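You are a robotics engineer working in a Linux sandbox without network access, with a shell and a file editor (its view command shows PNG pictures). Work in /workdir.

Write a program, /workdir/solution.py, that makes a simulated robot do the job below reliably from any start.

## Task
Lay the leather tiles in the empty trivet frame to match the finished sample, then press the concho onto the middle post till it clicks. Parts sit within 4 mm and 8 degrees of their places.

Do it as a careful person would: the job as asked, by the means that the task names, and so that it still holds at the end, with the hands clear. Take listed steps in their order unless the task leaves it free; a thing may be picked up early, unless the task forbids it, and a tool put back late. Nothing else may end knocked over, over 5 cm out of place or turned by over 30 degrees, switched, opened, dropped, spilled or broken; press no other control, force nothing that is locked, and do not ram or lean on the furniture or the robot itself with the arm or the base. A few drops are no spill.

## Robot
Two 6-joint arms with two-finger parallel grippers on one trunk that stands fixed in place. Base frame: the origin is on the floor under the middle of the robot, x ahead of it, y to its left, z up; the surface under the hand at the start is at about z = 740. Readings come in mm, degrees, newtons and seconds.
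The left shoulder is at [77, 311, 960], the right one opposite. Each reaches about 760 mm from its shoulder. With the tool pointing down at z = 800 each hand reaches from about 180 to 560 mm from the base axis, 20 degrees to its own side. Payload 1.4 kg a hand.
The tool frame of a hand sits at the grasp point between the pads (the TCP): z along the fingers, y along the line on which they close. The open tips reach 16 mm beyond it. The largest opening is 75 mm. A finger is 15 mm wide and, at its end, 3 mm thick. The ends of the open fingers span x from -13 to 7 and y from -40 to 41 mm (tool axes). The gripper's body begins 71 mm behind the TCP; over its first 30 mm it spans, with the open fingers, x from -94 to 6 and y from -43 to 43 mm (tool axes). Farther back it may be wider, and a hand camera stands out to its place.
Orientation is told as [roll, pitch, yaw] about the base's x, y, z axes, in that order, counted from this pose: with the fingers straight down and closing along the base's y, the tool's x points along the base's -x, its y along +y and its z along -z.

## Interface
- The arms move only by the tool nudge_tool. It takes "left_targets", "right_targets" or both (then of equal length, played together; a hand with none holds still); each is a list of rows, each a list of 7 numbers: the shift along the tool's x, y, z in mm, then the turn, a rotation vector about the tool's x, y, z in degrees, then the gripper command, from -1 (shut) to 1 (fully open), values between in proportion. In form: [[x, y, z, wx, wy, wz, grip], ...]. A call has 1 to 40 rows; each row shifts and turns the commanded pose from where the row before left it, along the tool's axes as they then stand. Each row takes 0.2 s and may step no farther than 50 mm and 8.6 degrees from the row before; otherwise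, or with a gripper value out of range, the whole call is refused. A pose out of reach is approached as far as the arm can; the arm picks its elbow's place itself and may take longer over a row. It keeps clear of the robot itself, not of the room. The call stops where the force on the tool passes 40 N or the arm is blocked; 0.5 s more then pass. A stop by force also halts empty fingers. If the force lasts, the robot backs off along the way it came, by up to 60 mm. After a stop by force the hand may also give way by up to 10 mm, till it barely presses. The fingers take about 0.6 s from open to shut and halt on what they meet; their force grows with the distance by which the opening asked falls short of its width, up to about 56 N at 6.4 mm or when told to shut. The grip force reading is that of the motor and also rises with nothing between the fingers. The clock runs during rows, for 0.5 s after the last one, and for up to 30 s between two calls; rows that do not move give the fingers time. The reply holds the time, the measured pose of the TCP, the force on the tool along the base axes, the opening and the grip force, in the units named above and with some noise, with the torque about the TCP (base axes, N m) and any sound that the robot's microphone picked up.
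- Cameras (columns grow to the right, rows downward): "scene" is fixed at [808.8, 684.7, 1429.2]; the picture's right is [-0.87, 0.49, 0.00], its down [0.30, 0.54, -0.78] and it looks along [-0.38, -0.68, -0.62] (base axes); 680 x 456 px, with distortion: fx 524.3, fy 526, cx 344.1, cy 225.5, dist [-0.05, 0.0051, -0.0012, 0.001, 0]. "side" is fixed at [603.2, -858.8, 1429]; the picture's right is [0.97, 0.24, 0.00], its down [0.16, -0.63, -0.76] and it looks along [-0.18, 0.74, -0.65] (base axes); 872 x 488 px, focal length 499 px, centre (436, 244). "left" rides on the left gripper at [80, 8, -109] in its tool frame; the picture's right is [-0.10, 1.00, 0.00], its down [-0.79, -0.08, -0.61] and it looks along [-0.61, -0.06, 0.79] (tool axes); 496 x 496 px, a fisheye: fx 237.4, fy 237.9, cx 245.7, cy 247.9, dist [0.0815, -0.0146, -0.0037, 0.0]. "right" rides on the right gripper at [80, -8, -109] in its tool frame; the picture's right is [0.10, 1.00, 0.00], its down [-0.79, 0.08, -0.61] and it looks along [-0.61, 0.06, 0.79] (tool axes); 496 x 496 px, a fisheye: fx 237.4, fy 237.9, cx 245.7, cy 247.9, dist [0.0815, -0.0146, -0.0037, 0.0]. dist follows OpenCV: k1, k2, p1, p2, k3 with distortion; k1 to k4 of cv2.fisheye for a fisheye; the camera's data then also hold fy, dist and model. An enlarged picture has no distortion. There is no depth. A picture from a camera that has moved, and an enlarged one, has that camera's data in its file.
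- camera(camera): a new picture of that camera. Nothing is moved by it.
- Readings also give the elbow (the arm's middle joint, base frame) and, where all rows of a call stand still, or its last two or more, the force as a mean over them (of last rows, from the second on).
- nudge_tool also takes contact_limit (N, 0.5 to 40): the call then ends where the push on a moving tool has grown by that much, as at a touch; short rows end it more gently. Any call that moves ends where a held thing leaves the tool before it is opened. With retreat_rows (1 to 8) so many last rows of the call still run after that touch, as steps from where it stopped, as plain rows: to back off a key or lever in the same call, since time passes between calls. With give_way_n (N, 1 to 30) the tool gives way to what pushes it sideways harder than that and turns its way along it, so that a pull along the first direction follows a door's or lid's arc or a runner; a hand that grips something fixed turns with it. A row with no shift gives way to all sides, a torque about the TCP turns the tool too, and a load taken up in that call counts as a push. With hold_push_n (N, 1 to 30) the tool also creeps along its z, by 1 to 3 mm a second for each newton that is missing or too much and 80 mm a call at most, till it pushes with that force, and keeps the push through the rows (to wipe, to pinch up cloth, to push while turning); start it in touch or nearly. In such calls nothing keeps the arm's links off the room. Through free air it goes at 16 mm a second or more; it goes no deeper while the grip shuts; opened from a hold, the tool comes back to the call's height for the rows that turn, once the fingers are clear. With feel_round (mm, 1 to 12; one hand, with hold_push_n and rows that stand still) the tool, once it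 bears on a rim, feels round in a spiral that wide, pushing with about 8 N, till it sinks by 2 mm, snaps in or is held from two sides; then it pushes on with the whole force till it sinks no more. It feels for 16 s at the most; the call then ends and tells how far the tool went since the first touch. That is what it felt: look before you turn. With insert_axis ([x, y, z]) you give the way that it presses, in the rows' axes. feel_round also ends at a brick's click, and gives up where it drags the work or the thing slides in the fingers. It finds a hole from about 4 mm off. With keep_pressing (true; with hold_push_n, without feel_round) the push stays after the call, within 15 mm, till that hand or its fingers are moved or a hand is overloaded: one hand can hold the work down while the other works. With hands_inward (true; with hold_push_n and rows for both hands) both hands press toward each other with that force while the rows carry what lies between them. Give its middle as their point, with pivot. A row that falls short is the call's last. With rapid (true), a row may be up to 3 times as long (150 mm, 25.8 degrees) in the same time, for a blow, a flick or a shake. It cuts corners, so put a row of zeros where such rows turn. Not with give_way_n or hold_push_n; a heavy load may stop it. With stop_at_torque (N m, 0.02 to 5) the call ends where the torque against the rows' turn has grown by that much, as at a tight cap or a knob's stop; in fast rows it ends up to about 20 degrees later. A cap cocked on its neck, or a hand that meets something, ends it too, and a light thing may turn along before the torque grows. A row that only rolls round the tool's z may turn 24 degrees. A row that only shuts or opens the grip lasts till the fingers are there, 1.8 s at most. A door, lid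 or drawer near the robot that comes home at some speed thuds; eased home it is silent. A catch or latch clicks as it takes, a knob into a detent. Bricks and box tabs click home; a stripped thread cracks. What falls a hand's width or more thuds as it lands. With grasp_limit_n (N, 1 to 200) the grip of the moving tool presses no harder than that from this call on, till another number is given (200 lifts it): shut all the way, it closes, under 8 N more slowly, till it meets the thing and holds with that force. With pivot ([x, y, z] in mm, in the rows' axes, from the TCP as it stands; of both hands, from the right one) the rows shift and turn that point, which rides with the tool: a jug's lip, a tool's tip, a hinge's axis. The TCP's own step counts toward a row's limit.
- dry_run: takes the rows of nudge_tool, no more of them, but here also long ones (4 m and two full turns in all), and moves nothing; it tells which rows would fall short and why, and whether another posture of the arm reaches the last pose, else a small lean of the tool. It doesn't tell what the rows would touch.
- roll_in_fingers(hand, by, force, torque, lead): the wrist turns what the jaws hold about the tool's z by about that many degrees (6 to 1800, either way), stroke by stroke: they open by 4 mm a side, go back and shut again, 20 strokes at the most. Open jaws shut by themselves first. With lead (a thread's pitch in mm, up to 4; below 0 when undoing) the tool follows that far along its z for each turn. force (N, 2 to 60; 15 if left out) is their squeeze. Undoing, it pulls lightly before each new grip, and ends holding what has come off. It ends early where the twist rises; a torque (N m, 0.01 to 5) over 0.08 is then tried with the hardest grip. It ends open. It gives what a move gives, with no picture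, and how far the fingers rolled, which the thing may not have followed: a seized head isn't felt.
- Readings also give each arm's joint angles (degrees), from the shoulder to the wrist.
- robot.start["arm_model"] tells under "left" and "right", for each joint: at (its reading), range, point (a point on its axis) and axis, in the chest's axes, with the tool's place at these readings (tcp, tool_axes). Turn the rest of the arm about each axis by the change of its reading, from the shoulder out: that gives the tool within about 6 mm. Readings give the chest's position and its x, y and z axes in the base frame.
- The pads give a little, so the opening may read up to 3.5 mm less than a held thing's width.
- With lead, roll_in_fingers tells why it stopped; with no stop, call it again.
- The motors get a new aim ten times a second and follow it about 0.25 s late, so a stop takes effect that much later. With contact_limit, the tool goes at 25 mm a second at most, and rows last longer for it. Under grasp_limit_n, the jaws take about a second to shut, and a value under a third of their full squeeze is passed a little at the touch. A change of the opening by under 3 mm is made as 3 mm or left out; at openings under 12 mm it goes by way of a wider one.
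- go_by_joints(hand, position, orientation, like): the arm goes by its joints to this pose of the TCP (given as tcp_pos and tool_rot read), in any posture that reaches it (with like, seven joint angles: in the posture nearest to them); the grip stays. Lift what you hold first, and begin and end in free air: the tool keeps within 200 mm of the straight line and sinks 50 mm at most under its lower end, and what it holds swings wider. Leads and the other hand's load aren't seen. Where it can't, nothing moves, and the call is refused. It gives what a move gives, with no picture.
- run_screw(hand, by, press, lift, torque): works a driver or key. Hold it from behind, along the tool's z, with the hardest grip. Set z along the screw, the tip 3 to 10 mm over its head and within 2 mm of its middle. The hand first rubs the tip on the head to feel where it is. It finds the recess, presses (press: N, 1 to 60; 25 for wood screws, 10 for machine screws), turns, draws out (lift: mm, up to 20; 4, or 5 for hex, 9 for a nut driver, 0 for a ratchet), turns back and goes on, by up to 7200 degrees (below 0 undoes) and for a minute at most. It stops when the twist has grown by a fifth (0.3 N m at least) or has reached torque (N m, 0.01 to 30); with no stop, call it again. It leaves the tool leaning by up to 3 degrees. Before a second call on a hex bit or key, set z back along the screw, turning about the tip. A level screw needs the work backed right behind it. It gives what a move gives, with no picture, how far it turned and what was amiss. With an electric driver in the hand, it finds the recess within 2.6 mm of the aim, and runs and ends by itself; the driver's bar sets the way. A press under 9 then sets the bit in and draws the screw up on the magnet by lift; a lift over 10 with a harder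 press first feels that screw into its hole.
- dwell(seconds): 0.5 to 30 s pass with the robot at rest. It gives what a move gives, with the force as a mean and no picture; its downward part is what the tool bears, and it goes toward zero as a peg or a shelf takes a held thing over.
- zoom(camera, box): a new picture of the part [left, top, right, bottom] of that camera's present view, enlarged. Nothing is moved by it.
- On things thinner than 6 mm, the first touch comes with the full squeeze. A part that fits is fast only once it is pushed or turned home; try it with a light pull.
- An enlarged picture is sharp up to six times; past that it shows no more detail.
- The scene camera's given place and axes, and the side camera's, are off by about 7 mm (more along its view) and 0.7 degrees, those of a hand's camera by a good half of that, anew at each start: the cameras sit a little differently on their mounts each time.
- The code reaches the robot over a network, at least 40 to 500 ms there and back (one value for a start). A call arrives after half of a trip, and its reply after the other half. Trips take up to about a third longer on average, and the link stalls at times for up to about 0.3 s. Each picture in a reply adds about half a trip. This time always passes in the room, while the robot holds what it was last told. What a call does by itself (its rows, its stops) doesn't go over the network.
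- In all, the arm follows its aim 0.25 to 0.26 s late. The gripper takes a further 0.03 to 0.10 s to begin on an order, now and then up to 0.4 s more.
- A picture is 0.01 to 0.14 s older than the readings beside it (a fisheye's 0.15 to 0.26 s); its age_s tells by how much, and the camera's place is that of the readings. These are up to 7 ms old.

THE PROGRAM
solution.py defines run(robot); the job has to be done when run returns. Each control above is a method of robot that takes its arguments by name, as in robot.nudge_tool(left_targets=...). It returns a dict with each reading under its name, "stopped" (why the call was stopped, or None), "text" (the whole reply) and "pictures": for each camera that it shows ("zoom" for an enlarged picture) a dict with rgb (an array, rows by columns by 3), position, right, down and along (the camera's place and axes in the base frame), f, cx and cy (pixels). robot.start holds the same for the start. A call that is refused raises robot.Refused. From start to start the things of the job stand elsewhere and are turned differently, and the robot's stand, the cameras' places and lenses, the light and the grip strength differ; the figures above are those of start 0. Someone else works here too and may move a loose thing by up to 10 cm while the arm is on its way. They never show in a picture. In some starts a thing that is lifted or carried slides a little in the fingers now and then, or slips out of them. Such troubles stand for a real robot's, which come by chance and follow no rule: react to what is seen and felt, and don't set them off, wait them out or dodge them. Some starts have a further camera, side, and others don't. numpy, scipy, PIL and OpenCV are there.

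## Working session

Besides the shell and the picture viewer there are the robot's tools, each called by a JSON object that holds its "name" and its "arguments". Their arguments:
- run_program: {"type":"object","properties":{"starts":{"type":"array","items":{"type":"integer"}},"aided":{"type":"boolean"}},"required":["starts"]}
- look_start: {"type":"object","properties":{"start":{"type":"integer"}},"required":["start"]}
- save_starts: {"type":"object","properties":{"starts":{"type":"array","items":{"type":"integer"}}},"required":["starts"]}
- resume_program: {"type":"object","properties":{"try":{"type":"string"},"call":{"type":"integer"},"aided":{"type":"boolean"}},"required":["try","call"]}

Start 0 reads:
clock: 0.0
left_tcp_pos: [254.7, 464.2, 994.8]
left_tool_rot: [0.5, 0.1, 0.1]
left_contact_force: [-0.9, -0.1, 0.2]
left_ft_torque: [0.01, 0.01, 0.0]
left_gripper_width: 74.9
left_finger_force: 0.0
left_joint angles: [-34.2, 3.7, 0.0, 97.5, 78.6, 90.5, -34.2]
left_elbow: [89.9, 321.1, 1223.0]
right_tcp_pos: [309.8, -123.8, 965.6]
right_tool_rot: [0.2, 0.0, 0.2]
right_contact_force: [1.0, -0.6, 0.6]
right_ft_torque: [0.01, -0.04, -0.01]
right_gripper_width: 74.9
right_finger_force: 0.0
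right_joint angles: [30.9, 15.5, 0.0, 90.2, 74.2, 89.8, 30.7]
right_elbow: [138.0, -254.2, 1213.9]
chest position: [0.0, 0.1, 960.1]
chest axes: [[1.0, 0.0, 0.0], [0.0, 1.0, 0.0], [0.0, 0.0, 1.0]]
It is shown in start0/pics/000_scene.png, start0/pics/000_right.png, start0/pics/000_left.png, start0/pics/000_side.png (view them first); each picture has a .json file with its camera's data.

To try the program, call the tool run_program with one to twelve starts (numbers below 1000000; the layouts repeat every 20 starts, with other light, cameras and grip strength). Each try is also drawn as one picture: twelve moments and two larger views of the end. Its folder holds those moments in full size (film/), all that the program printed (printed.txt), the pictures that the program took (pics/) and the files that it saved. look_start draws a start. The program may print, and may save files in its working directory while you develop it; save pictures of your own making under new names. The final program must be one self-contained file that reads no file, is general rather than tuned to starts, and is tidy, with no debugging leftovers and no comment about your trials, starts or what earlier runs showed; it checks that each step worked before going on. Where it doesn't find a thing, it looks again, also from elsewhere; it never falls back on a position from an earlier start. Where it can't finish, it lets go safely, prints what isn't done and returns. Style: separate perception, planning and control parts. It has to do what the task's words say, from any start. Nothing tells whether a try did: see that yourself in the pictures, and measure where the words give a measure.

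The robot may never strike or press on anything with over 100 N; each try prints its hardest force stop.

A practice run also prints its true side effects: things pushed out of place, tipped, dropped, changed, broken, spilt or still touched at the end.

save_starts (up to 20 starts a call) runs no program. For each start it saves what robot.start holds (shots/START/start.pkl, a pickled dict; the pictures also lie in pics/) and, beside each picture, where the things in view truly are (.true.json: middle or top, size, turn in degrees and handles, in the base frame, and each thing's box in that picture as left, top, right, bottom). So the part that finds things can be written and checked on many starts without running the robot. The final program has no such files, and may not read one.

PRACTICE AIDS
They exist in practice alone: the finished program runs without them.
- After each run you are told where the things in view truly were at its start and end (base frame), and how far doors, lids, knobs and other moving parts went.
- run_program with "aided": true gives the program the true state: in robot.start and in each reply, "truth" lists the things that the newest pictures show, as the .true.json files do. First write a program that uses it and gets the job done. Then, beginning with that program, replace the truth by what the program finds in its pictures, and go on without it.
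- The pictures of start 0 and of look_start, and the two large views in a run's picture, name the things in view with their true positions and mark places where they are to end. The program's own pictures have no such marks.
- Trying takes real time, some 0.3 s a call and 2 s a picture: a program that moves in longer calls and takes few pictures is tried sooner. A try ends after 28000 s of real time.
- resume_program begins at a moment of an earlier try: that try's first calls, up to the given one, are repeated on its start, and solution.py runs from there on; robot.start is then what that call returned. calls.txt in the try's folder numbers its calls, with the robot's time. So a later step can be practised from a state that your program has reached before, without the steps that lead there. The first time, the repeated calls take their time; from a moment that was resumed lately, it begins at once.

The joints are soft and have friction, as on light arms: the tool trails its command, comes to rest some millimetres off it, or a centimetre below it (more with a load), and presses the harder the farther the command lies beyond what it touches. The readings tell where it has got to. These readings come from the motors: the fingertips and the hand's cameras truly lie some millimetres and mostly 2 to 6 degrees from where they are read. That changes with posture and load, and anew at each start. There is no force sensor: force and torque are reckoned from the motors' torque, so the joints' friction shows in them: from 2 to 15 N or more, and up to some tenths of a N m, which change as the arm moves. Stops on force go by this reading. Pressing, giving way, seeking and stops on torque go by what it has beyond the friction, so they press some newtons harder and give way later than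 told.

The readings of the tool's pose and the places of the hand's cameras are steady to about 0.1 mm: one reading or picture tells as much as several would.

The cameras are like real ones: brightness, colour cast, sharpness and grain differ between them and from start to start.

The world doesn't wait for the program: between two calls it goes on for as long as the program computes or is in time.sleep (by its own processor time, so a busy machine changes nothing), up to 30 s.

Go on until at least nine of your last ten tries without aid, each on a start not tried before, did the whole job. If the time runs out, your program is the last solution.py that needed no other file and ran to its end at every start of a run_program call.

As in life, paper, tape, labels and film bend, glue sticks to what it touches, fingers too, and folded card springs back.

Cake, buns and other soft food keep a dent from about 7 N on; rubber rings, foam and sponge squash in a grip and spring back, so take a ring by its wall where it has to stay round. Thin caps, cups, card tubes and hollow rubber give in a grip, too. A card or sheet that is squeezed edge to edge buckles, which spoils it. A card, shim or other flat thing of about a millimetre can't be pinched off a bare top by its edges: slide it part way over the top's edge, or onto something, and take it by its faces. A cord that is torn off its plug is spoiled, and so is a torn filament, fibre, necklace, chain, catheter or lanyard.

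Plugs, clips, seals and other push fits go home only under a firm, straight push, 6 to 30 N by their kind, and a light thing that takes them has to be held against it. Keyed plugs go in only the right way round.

```bash
cd /workdir; ls -laR . | head -50; for f in start0/pics/*.json; do echo $f; cat $f; echo; done; nproc; free -g; python3 -V; pip list 2>/dev/null
```

```text
.:
total 16
drwxr-xr-x  4 agent agent 4096 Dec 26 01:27 .
drwxr-xr-x 22 root  root  4096 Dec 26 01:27 ..
drwxr-xr-x  2 agent agent 4096 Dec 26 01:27 pics
drwxr-xr-x  3 agent agent 4096 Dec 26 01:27 start0

./pics:
total 8
drwxr-xr-x 2 agent agent 4096 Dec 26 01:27 .
drwxr-xr-x 4 agent agent 4096 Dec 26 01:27 ..

./start0:
total 12
drwxr-xr-x 3 agent agent 4096 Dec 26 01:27 .
drwxr-xr-x 4 agent agent 4096 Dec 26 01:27 ..
drwxr-xr-x 2 agent agent 4096 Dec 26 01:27 pics

./start0/pics:
total 1696
drwxr-xr-x 2 agent agent   4096 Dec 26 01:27 .
drwxr-xr-x 3 agent agent   4096 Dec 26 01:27 ..
-rw-r--r-- 1 agent agent    269 Jan  1  1970 000_left.json
-rw-r--r-- 1 agent agent 310966 Jan  1  1970 000_left.png
-rw-r--r-- 1 agent agent    271 Jan  1  1970 000_right.json
-rw-r--r-- 1 agent agent 336780 Jan  1  1970 000_right.png
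-rw-r--r-- 1 agent agent    272 Jan  1  1970 000_scene.json
-rw-r--r-- 1 agent agent 486831 Jan  1  1970 000_scene.png
-rw-r--r-- 1 agent agent    192 Jan  1  1970 000_side.json
-rw-r--r-- 1 agent agent 571439 Jan  1  1970 000_side.png
start0/pics/000_left.json
{"position": [174.8, 471.2, 1103.5], "right": [0.0958, 0.9954, 0.0095], "down": [0.788, -0.0817, 0.6103], "along": [0.6082, -0.051, -0.7922], "f": 237.4, "cx": 245.7, "cy": 247.9, "fy": 237.9, "dist": [0.0815, -0.0146, -0.0037, 0.0], "model": "fisheye", "age_s": 0.209}
start0/pics/000_right.json
{"position": [229.2, -131.8, 1074.3], "right": [-0.1012, 0.9949, 0.0042], "down": [0.7869, 0.0774, 0.6122], "along": [0.6087, 0.0652, -0.7907], "f": 237.4, "cx": 245.7, "cy": 247.9, "fy": 237.9, "dist": [0.0815, -0.0146, -0.0037, 0.0], "model": "fisheye", "age_s": 0.223}
start0/pics/000_scene.json
{"position": [808.8, 684.7, 1429.2], "right": [-0.8724, 0.4887, 0.0], "down": [0.3044, 0.5433, -0.7824], "along": [-0.3824, -0.6826, -0.6228], "f": 524.3, "cx": 344.1, "cy": 225.5, "fy": 526.0, "dist": [-0.05, 0.0051, -0.0012, 0.001, 0], "model": "radial", "age_s": 0.087}
start0/pics/000_side.json
{"position": [603.2, -858.8, 1429.0], "right": [0.9706, 0.2406, 0.0], "down": [0.1562, -0.63, -0.7608], "along": [-0.183, 0.7384, -0.649], "f": 499.1, "cx": 436.0, "cy": 244.0, "age_s": 0.094}
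2
               total        used        free      shared  buff/cache   available
Mem:               3           0           3           0           0           3
Swap:              0           0           0
Python 3.13.15
```

View /workdir/start0/pics/000_scene.png

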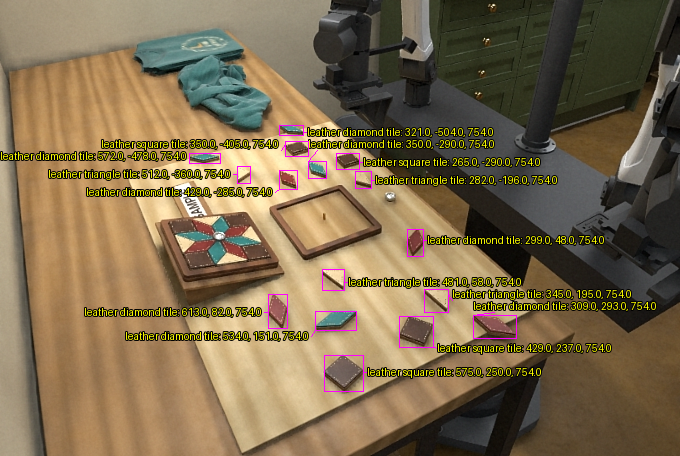

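View /workdir/start0/pics/000_right.png

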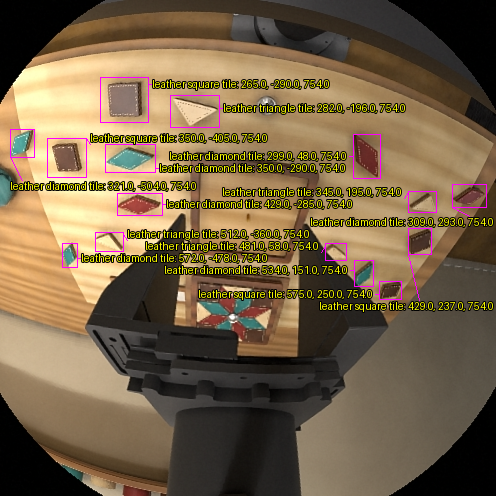

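View /workdir/start0/pics/000_left.png

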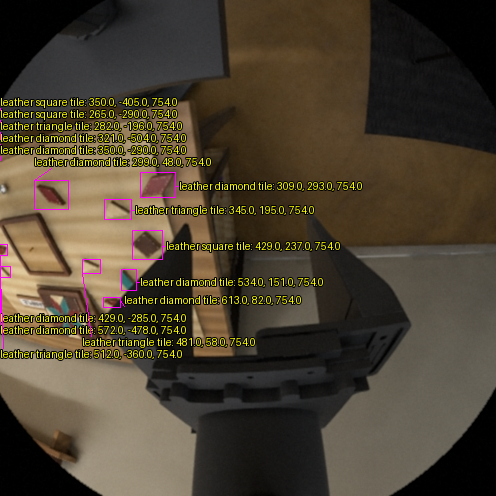

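View /workdir/start0/pics/000_side.png

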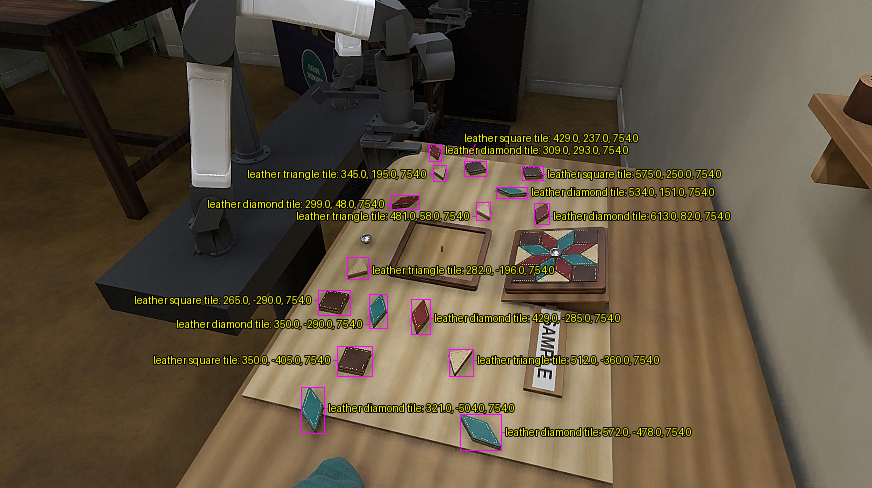

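{"name": "save_starts", "arguments": {"starts": [0,1,2,3,4,5,6,7,8,9,10,11,12,13,14,15,16,17,18,19]}}

```text
shots/0: start.pkl, pics/000_scene.true.json, pics/000_right.true.json, pics/000_left.true.json, pics/000_side.true.json
shots/1: start.pkl, pics/000_scene.true.json, pics/000_right.true.json, pics/000_left.true.json, pics/000_side.true.json
shots/2: start.pkl, pics/000_scene.true.json, pics/000_right.true.json, pics/000_left.true.json, pics/000_side.true.json
shots/3: start.pkl, pics/000_scene.true.json, pics/000_right.true.json, pics/000_left.true.json, pics/000_side.true.json
shots/4: start.pkl, pics/000_scene.true.json, pics/000_right.true.json, pics/000_left.true.json, pics/000_side.true.json
shots/5: start.pkl, pics/000_scene.true.json, pics/000_right.true.json, pics/000_left.true.json, pics/000_side.true.json
shots/6: start.pkl, pics/000_scene.true.json, pics/000_right.true.json, pics/000_left.true.json, pics/000_side.true.json
shots/7: start.pkl, pics/000_scene.true.json, pics/000_right.true.json, pics/000_left.true.json, pics/000_side.true.json
shots/8: start.pkl, pics/000_scene.true.json, pics/000_right.true.json, pics/000_left.true.json, pics/000_side.true.json
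shots/9: start.pkl, pics/000_scene.true.json, pics/000_right.true.json, pics/000_left.true.json, pics/000_side.true.json
shots/10: start.pkl, pics/000_scene.true.json, pics/000_right.true.json, pics/000_left.true.json, pics/000_side.true.json
shots/11: start.pkl, pics/000_scene.true.json, pics/000_right.true.json, pics/000_left.true.json, pics/000_side.true.json
shots/12: start.pkl, pics/000_scene.true.json, pics/000_right.true.json, pics/000_left.true.json, pics/000_side.true.json
shots/13: start.pkl, pics/000_scene.true.json, pics/000_right.true.json, pics/000_left.true.json, pics/000_side.true.json
shots/14: start.pkl, pics/000_scene.true.json, pics/000_right.true.json, pics/000_left.true.json, pics/000_side.true.json
shots/15: start.pkl, pics/000_scene.true.json, pics/000_right.true.json, pics/000_left.true.json, pics/000_side.true.json
shots/16: start.pkl, pics/000_scene.true.json, pics/000_right.true.json, pics/000_left.true.json, pics/000_side.true.json
shots/17: start.pkl, pics/000_scene.true.json, pics/000_right.true.json, pics/000_left.true.json, pics/000_side.true.json
shots/18: start.pkl, pics/000_scene.true.json, pics/000_right.true.json, pics/000_left.true.json, pics/000_side.true.json
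shots/19: start.pkl, pics/000_scene.true.json, pics/000_right.true.json, pics/000_left.true.json, pics/000_side.true.json
```

```bash
cd /workdir; ls -R shots | head -40; python3 -c "
import numpy, scipy, cv2, PIL; print(numpy.__version__, scipy.__version__, cv2.__version__, PIL.__version__)"; python3 -c "import matplotlib" ; python3 -c "import sklearn"; python3 -c "import torch"; which gcc g++
```

```text
shots:
0
1
10
11
12
13
14
15
16
17
18
19
2
3
4
5
6
7
8
9

shots/0:
pics
start.pkl

shots/0/pics:
000_left.json
000_left.png
000_left.true.json
000_right.json
000_right.png
000_right.true.json
000_scene.json
000_scene.png
000_scene.true.json
000_side.json
000_side.png
000_side.true.json

2.3.5 1.16.1 4.12.0 12.3.0Traceback (most recent call last):
  File "<string>", line 1, in <module>
    import matplotlib
ModuleNotFoundError: No module named 'matplotlib'
Traceback (most recent call last):
  File "<string>", line 1, in <module>
    import sklearn
ModuleNotFoundError: No module named 'sklearn'
Traceback (most recent call last):
  File "<string>", line 1, in <module>
    import torch
ModuleNotFoundError: No module named 'torch'
which: no gcc in (/usr/local/sbin:/usr/local/bin:/usr/sbin:/usr/bin:/sbin:/bin)
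which: no g++ in (/usr/local/sbin:/usr/local/bin:/usr/sbin:/usr/bin:/sbin:/bin)
```

```bash
cd /workdir; cat shots/0/pics/000_scene.true.json; echo; python3 -c "
import pickle,numpy as np
d=pickle.load(open('shots/0/start.pkl','rb'))
for k,v in d.items():
    if k=='pictures':
        for c,p in v.items():
            print(c,{a:(b.shape if a=='rgb' else b) for a,b in p.items()})
    else: print(k,':',v)
"
```

```text
{"time_s": 0.0, "things": [{"name": "leather diamond tile", "centre": [299.0, 48.0, 754.0], "size": [75.0, 33.0, 11.0], "yaw": -132.0, "tilt": 0, "foot_top_z": [749.0, 760.0], "box": [407, 229, 423, 256]}, {"name": "leather diamond tile", "centre": [350.0, -290.0, 754.0], "size": [75.0, 33.0, 11.0], "yaw": -82.0, "tilt": 0, "foot_top_z": [749.0, 760.0], "box": [308, 161, 326, 178]}, {"name": "leather diamond tile", "centre": [429.0, -285.0, 754.0], "size": [75.0, 33.0, 11.0], "yaw": -84.0, "tilt": 0, "foot_top_z": [749.0, 760.0], "box": [279, 170, 297, 189]}, {"name": "leather diamond tile", "centre": [534.0, 151.0, 754.0], "size": [75.0, 33.0, 11.0], "yaw": -3.0, "tilt": 0, "foot_top_z": [749.0, 760.0], "box": [315, 311, 356, 330]}, {"name": "leather diamond tile", "centre": [309.0, 293.0, 754.0], "size": [75.0, 33.0, 11.0], "yaw": -63.0, "tilt": 0, "foot_top_z": [749.0, 760.0], "box": [473, 315, 516, 338]}, {"name": "leather diamond tile", "centre": [572.0, -478.0, 754.0], "size": [75.0, 33.0, 11.0], "yaw": 152.0, "tilt": 0, "foot_top_z": [749.0, 760.0], "box": [189, 153, 220, 163]}, {"name": "leather diamond tile", "centre": [613.0, 82.0, 754.0], "size": [75.0, 33.0, 11.0], "yaw": 78.0, "tilt": 0, "foot_top_z": [749.0, 760.0], "box": [268, 294, 287, 328]}, {"name": "leather diamond tile", "centre": [321.0, -504.0, 754.0], "size": [75.0, 33.0, 11.0], "yaw":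 -59.0, "tilt": 0, "foot_top_z": [749.0, 760.0], "box": [279, 125, 303, 135]}, {"name": "leather triangle tile", "centre": [345.0, 195.0, 754.0], "size": [29.0, 56.0, 11.0], "yaw": 6.0, "tilt": 0, "foot_top_z": [749.0, 760.0], "box": [424, 289, 448, 312]}, {"name": "leather triangle tile", "centre": [481.0, 58.0, 754.0], "size": [29.0, 56.0, 11.0], "yaw": 14.0, "tilt": 0, "foot_top_z": [749.0, 760.0], "box": [322, 269, 344, 290]}, {"name": "leather triangle tile", "centre": [282.0, -196.0, 754.0], "size": [29.0, 56.0, 11.0], "yaw": 170.0, "tilt": 0, "foot_top_z": [749.0, 760.0], "box": [355, 171, 371, 188]}, {"name": "leather triangle tile", "centre": [512.0, -360.0, 754.0], "size": [29.0, 56.0, 11.0], "yaw": -19.0, "tilt": 0, "foot_top_z": [749.0, 760.0], "box": [237, 166, 250, 183]}, {"name": "leather square tile", "centre": [575.0, 250.0, 754.0], "size": [60.0, 60.0, 11.0], "yaw": -27.0, "tilt": 0, "foot_top_z": [749.0, 760.0], "box": [324, 355, 363, 391]}, {"name": "leather square tile", "centre": [429.0, 237.0, 754.0], "size": [60.0, 60.0, 11.0], "yaw": 80.0, "tilt": 0, "foot_top_z": [749.0, 760.0], "box": [399, 316, 433, 347]}, {"name": "leather square tile", "centre": [265.0, -290.0, 754.0], "size": [60.0, 60.0, 11.0], "yaw": -45.0, "tilt": 0, "foot_top_z": [749.0, 760.0], "box": [336, 153, 359, 169]}, {"name": "leather square tile", "centre": [350.0, -405.0, 754.0], "size": [60.0, 60.0, 11.0], "yaw": -44.0, "tilt": 0, "foot_top_z": [749.0, 760.0], "box": [285, 141, 308, 156]}]}
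stopped : None
text : clock: 0.0
left_tcp_pos: [254.7, 464.2, 994.8]
left_tool_rot: [0.5, 0.1, 0.1]
left_contact_force: [-0.9, -0.1, 0.2]
left_ft_torque: [0.01, 0.01, 0.0]
left_gripper_width: 74.9
left_finger_force: 0.0
left_joint angles: [-34.2, 3.7, 0.0, 97.5, 78.6, 90.5, -34.2]
left_elbow: [89.9, 321.1, 1223.0]
right_tcp_pos: [309.8, -123.8, 965.6]
right_tool_rot: [0.2, 0.0, 0.2]
right_contact_force: [1.0, -0.6, 0.6]
right_ft_torque: [0.01, -0.04, -0.01]
right_gripper_width: 74.9
right_finger_force: 0.0
right_joint angles: [30.9, 15.5, 0.0, 90.2, 74.2, 89.8, 30.7]
right_elbow: [138.0, -254.2, 1213.9]
chest position: [0.0, 0.1, 960.1]
chest axes: [[1.0, 0.0, 0.0], [0.0, 1.0, 0.0], [0.0, 0.0, 1.0]]
clock : 0.0
left_tcp_pos : [254.7, 464.2, 994.8]
left_tool_rot : [0.5, 0.1, 0.1]
left_contact_force : [-0.9, -0.1, 0.2]
left_ft_torque : [0.01, 0.01, 0.0]
left_gripper_width : 74.9
left_finger_force : 0.0
left_joint angles : [-34.2, 3.7, 0.0, 97.5, 78.6, 90.5, -34.2]
left_elbow : [89.9, 321.1, 1223.0]
right_tcp_pos : [309.8, -123.8, 965.6]
right_tool_rot : [0.2, 0.0, 0.2]
right_contact_force : [1.0, -0.6, 0.6]
right_ft_torque : [0.01, -0.04, -0.01]
right_gripper_width : 74.9
right_finger_force : 0.0
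right_joint angles : [30.9, 15.5, 0.0, 90.2, 74.2, 89.8, 30.7]
right_elbow : [138.0, -254.2, 1213.9]
chest position : [0.0, 0.1, 960.1]
chest axes : [[1.0, 0.0, 0.0], [0.0, 1.0, 0.0], [0.0, 0.0, 1.0]]
scene {'position': array([ 808.8,  684.7, 1429.2]), 'right': array([-0.8724,  0.4887,  0.    ]), 'down': array([ 0.3044,  0.5433, -0.7824]), 'along': array([-0.3824, -0.6826, -0.6228]), 'f': 524.3, 'cx': 344.1, 'cy': 225.5, 'fy': 526.0, 'dist': array([-0.05  ,  0.0051, -0.0012,  0.001 ,  0.    ]), 'model': 'radial', 'age_s': 0.087, 'rgb': (456, 680, 3)}
right {'position': array([ 229.2, -131.8, 1074.3]), 'right': array([-0.1012,  0.9949,  0.0042]), 'down': array([0.7869, 0.0774, 0.6122]), 'along': array([ 0.6087,  0.0652, -0.7907]), 'f': 237.4, 'cx': 245.7, 'cy': 247.9, 'fy': 237.9, 'dist': array([ 0.0815, -0.0146, -0.0037,  0.    ]), 'model': 'fisheye', 'age_s': 0.223, 'rgb': (496, 496, 3)}
left {'position': array([ 174.8,  471.2, 1103.5]), 'right': array([0.0958, 0.9954, 0.0095]), 'down': array([ 0.788 , -0.0817,  0.6103]), 'along': array([ 0.6082, -0.051 , -0.7922]), 'f': 237.4, 'cx': 245.7, 'cy': 247.9, 'fy': 237.9, 'dist': array([ 0.0815, -0.0146, -0.0037,  0.    ]), 'model': 'fisheye', 'age_s': 0.209, 'rgb': (496, 496, 3)}
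side {'position': array([ 603.2, -858.8, 1429. ]), 'right': array([0.9706, 0.2406, 0.    ]), 'down': array([ 0.1562, -0.63  , -0.7608]), 'along': array([-0.183 ,  0.7384, -0.649 ]), 'f': 499.1, 'cx': 436.0, 'cy': 244.0, 'age_s': 0.094, 'rgb': (488, 872, 3)}
arm_model : {'left': {'at': [-34.24, 3.65, 0.0, 97.48, 78.64, 90.48, -34.18], 'range': [[-148.0, 173.0], [-88.0, 118.0], [0.0, 0.0], [2.0, 175.0], [-88.0, 88.0], [2.0, 178.0], [-118.0, 118.0]], 'point': [[60.0, 300.0, -40.9], [76.5, 311.2, 0.0], [76.5, 311.2, 0.0], [90.4, 320.7, 263.5], [298.7, 462.5, 275.1], [331.6, 484.9, 201.2], [298.9, 463.0, 165.8]], 'axis': [[0.0, 0.0, -1.0], [-0.5627, 0.8267, 0.0], [0.0, 0.0, 0.0], [-0.5627, 0.8267, 0.0], [-0.5627, 0.8267, 0.0], [0.8267, 0.5627, 0.0041], [0.0013, -0.0092, 1.0]], 'slides': [False, False, False, False, False, False, False], 'tcp': [254.8, 464.1, 34.8], 'tool_axes': [[-1.0, -0.001, 0.0013], [-0.001, 1.0, 0.0092], [-0.0013, 0.0092, -1.0]]}, 'right': {'at': [30.88, 15.45, 0.0, 90.24, 74.22, 89.8, 30.69], 'range': [[-148.0, 173.0], [-88.0, 118.0], [0.0, 0.0], [2.0, 175.0], [-88.0, 88.0], [2.0, 178.0], [-118.0, 118.0]], 'point': [[60.0, -300.0, -40.9], [77.2, -289.7, 0.0], [77.2, -289.7, 0.0], [137.5, -253.6, 254.5], [353.9, -124.2, 246.0], [387.9, -103.9, 172.0], [354.0, -124.0, 136.7]], 'axis': [[0.0, 0.0, 1.0], [-0.5133, 0.8582, 0.0], [0.0, 0.0, 0.0], [-0.5133, 0.8582, 0.0], [-0.5133, 0.8582, 0.0], [-0.8582, -0.5133, -0.0017], [-0.0004, 0.0039, -1.0]], 'slides': [False, False, False, False, False, False, False], 'tcp': [309.9, -123.7, 5.7], 'tool_axes': [[-1.0, -0.0033, 0.0003], [-0.0033, 1.0, 0.0039], [-0.0004, 0.0039, -1.0]]}}
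```

{"name": "look_start", "arguments": {"start": 1}}

```text
clock: 0.0
left_tcp_pos: [265.9, 291.6, 1020.5]
left_tool_rot: [0.2, 0.3, -0.1]
left_contact_force: [-0.1, -0.1, 0.9]
left_ft_torque: [0.0, 0.0, 0.0]
left_gripper_width: 75.0
left_finger_force: 0.0
left_joint angles: [2.1, -3.9, 0.0, 99.2, 85.0, 90.2, 1.9]
left_elbow: [61.9, 300.1, 1222.8]
right_tcp_pos: [309.0, -367.0, 962.0]
right_tool_rot: [-0.4, 0.2, -0.1]
right_contact_force: [0.9, -0.1, 0.0]
right_ft_torque: [0.0, 0.01, 0.0]
right_gripper_width: 75.0
right_finger_force: 0.1
right_joint angles: [-12.7, 6.5, 0.0, 101.9, 71.8, 90.4, -12.5]
right_elbow: [109.1, -311.1, 1221.8]
chest position: [-0.2, 0.0, 959.8]
chest axes: [[1.0, 0.0, 0.0], [0.0, 1.0, 0.0], [0.0, 0.0, 1.0]]
pictures: runs/002_start1/pics/000_scene.png, runs/002_start1/pics/000_right.png, runs/002_start1/pics/000_left.png, runs/002_start1/pics/000_side.png
```

```bash
cd /workdir; mkdir -p tmp; python3 -c "
import cv2,numpy as np,os
for cam,name in (('scene','a'),):
  for g in range(3):
    ims=[cv2.imread(f'shots/{i}/pics/000_{cam}.png') for i in range(20) ]
    print([im.shape for im in ims]); break
  for g in range(0,20,6):
    t=[cv2.resize(im,(680,456)) for im in ims[g:g+6]]
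    while len(t)<6: t.append(np.zeros_like(t[0]))
    cv2.imwrite(f'tmp/scene_{g}.png',np.vstack([np.hstack(t[k:k+2]) for k in (0,2,4)]))
"
```

```text
[(456, 680, 3), (456, 680, 3), (456, 680, 3), (456, 680, 3), (456, 680, 3), (456, 680, 3), (456, 680, 3), (456, 680, 3), (456, 680, 3), (456, 680, 3), (456, 680, 3), (456, 680, 3), (456, 680, 3), (456, 680, 3), (456, 680, 3), (456, 680, 3), (456, 680, 3), (456, 680, 3), (456, 680, 3), (456, 680, 3)]
```

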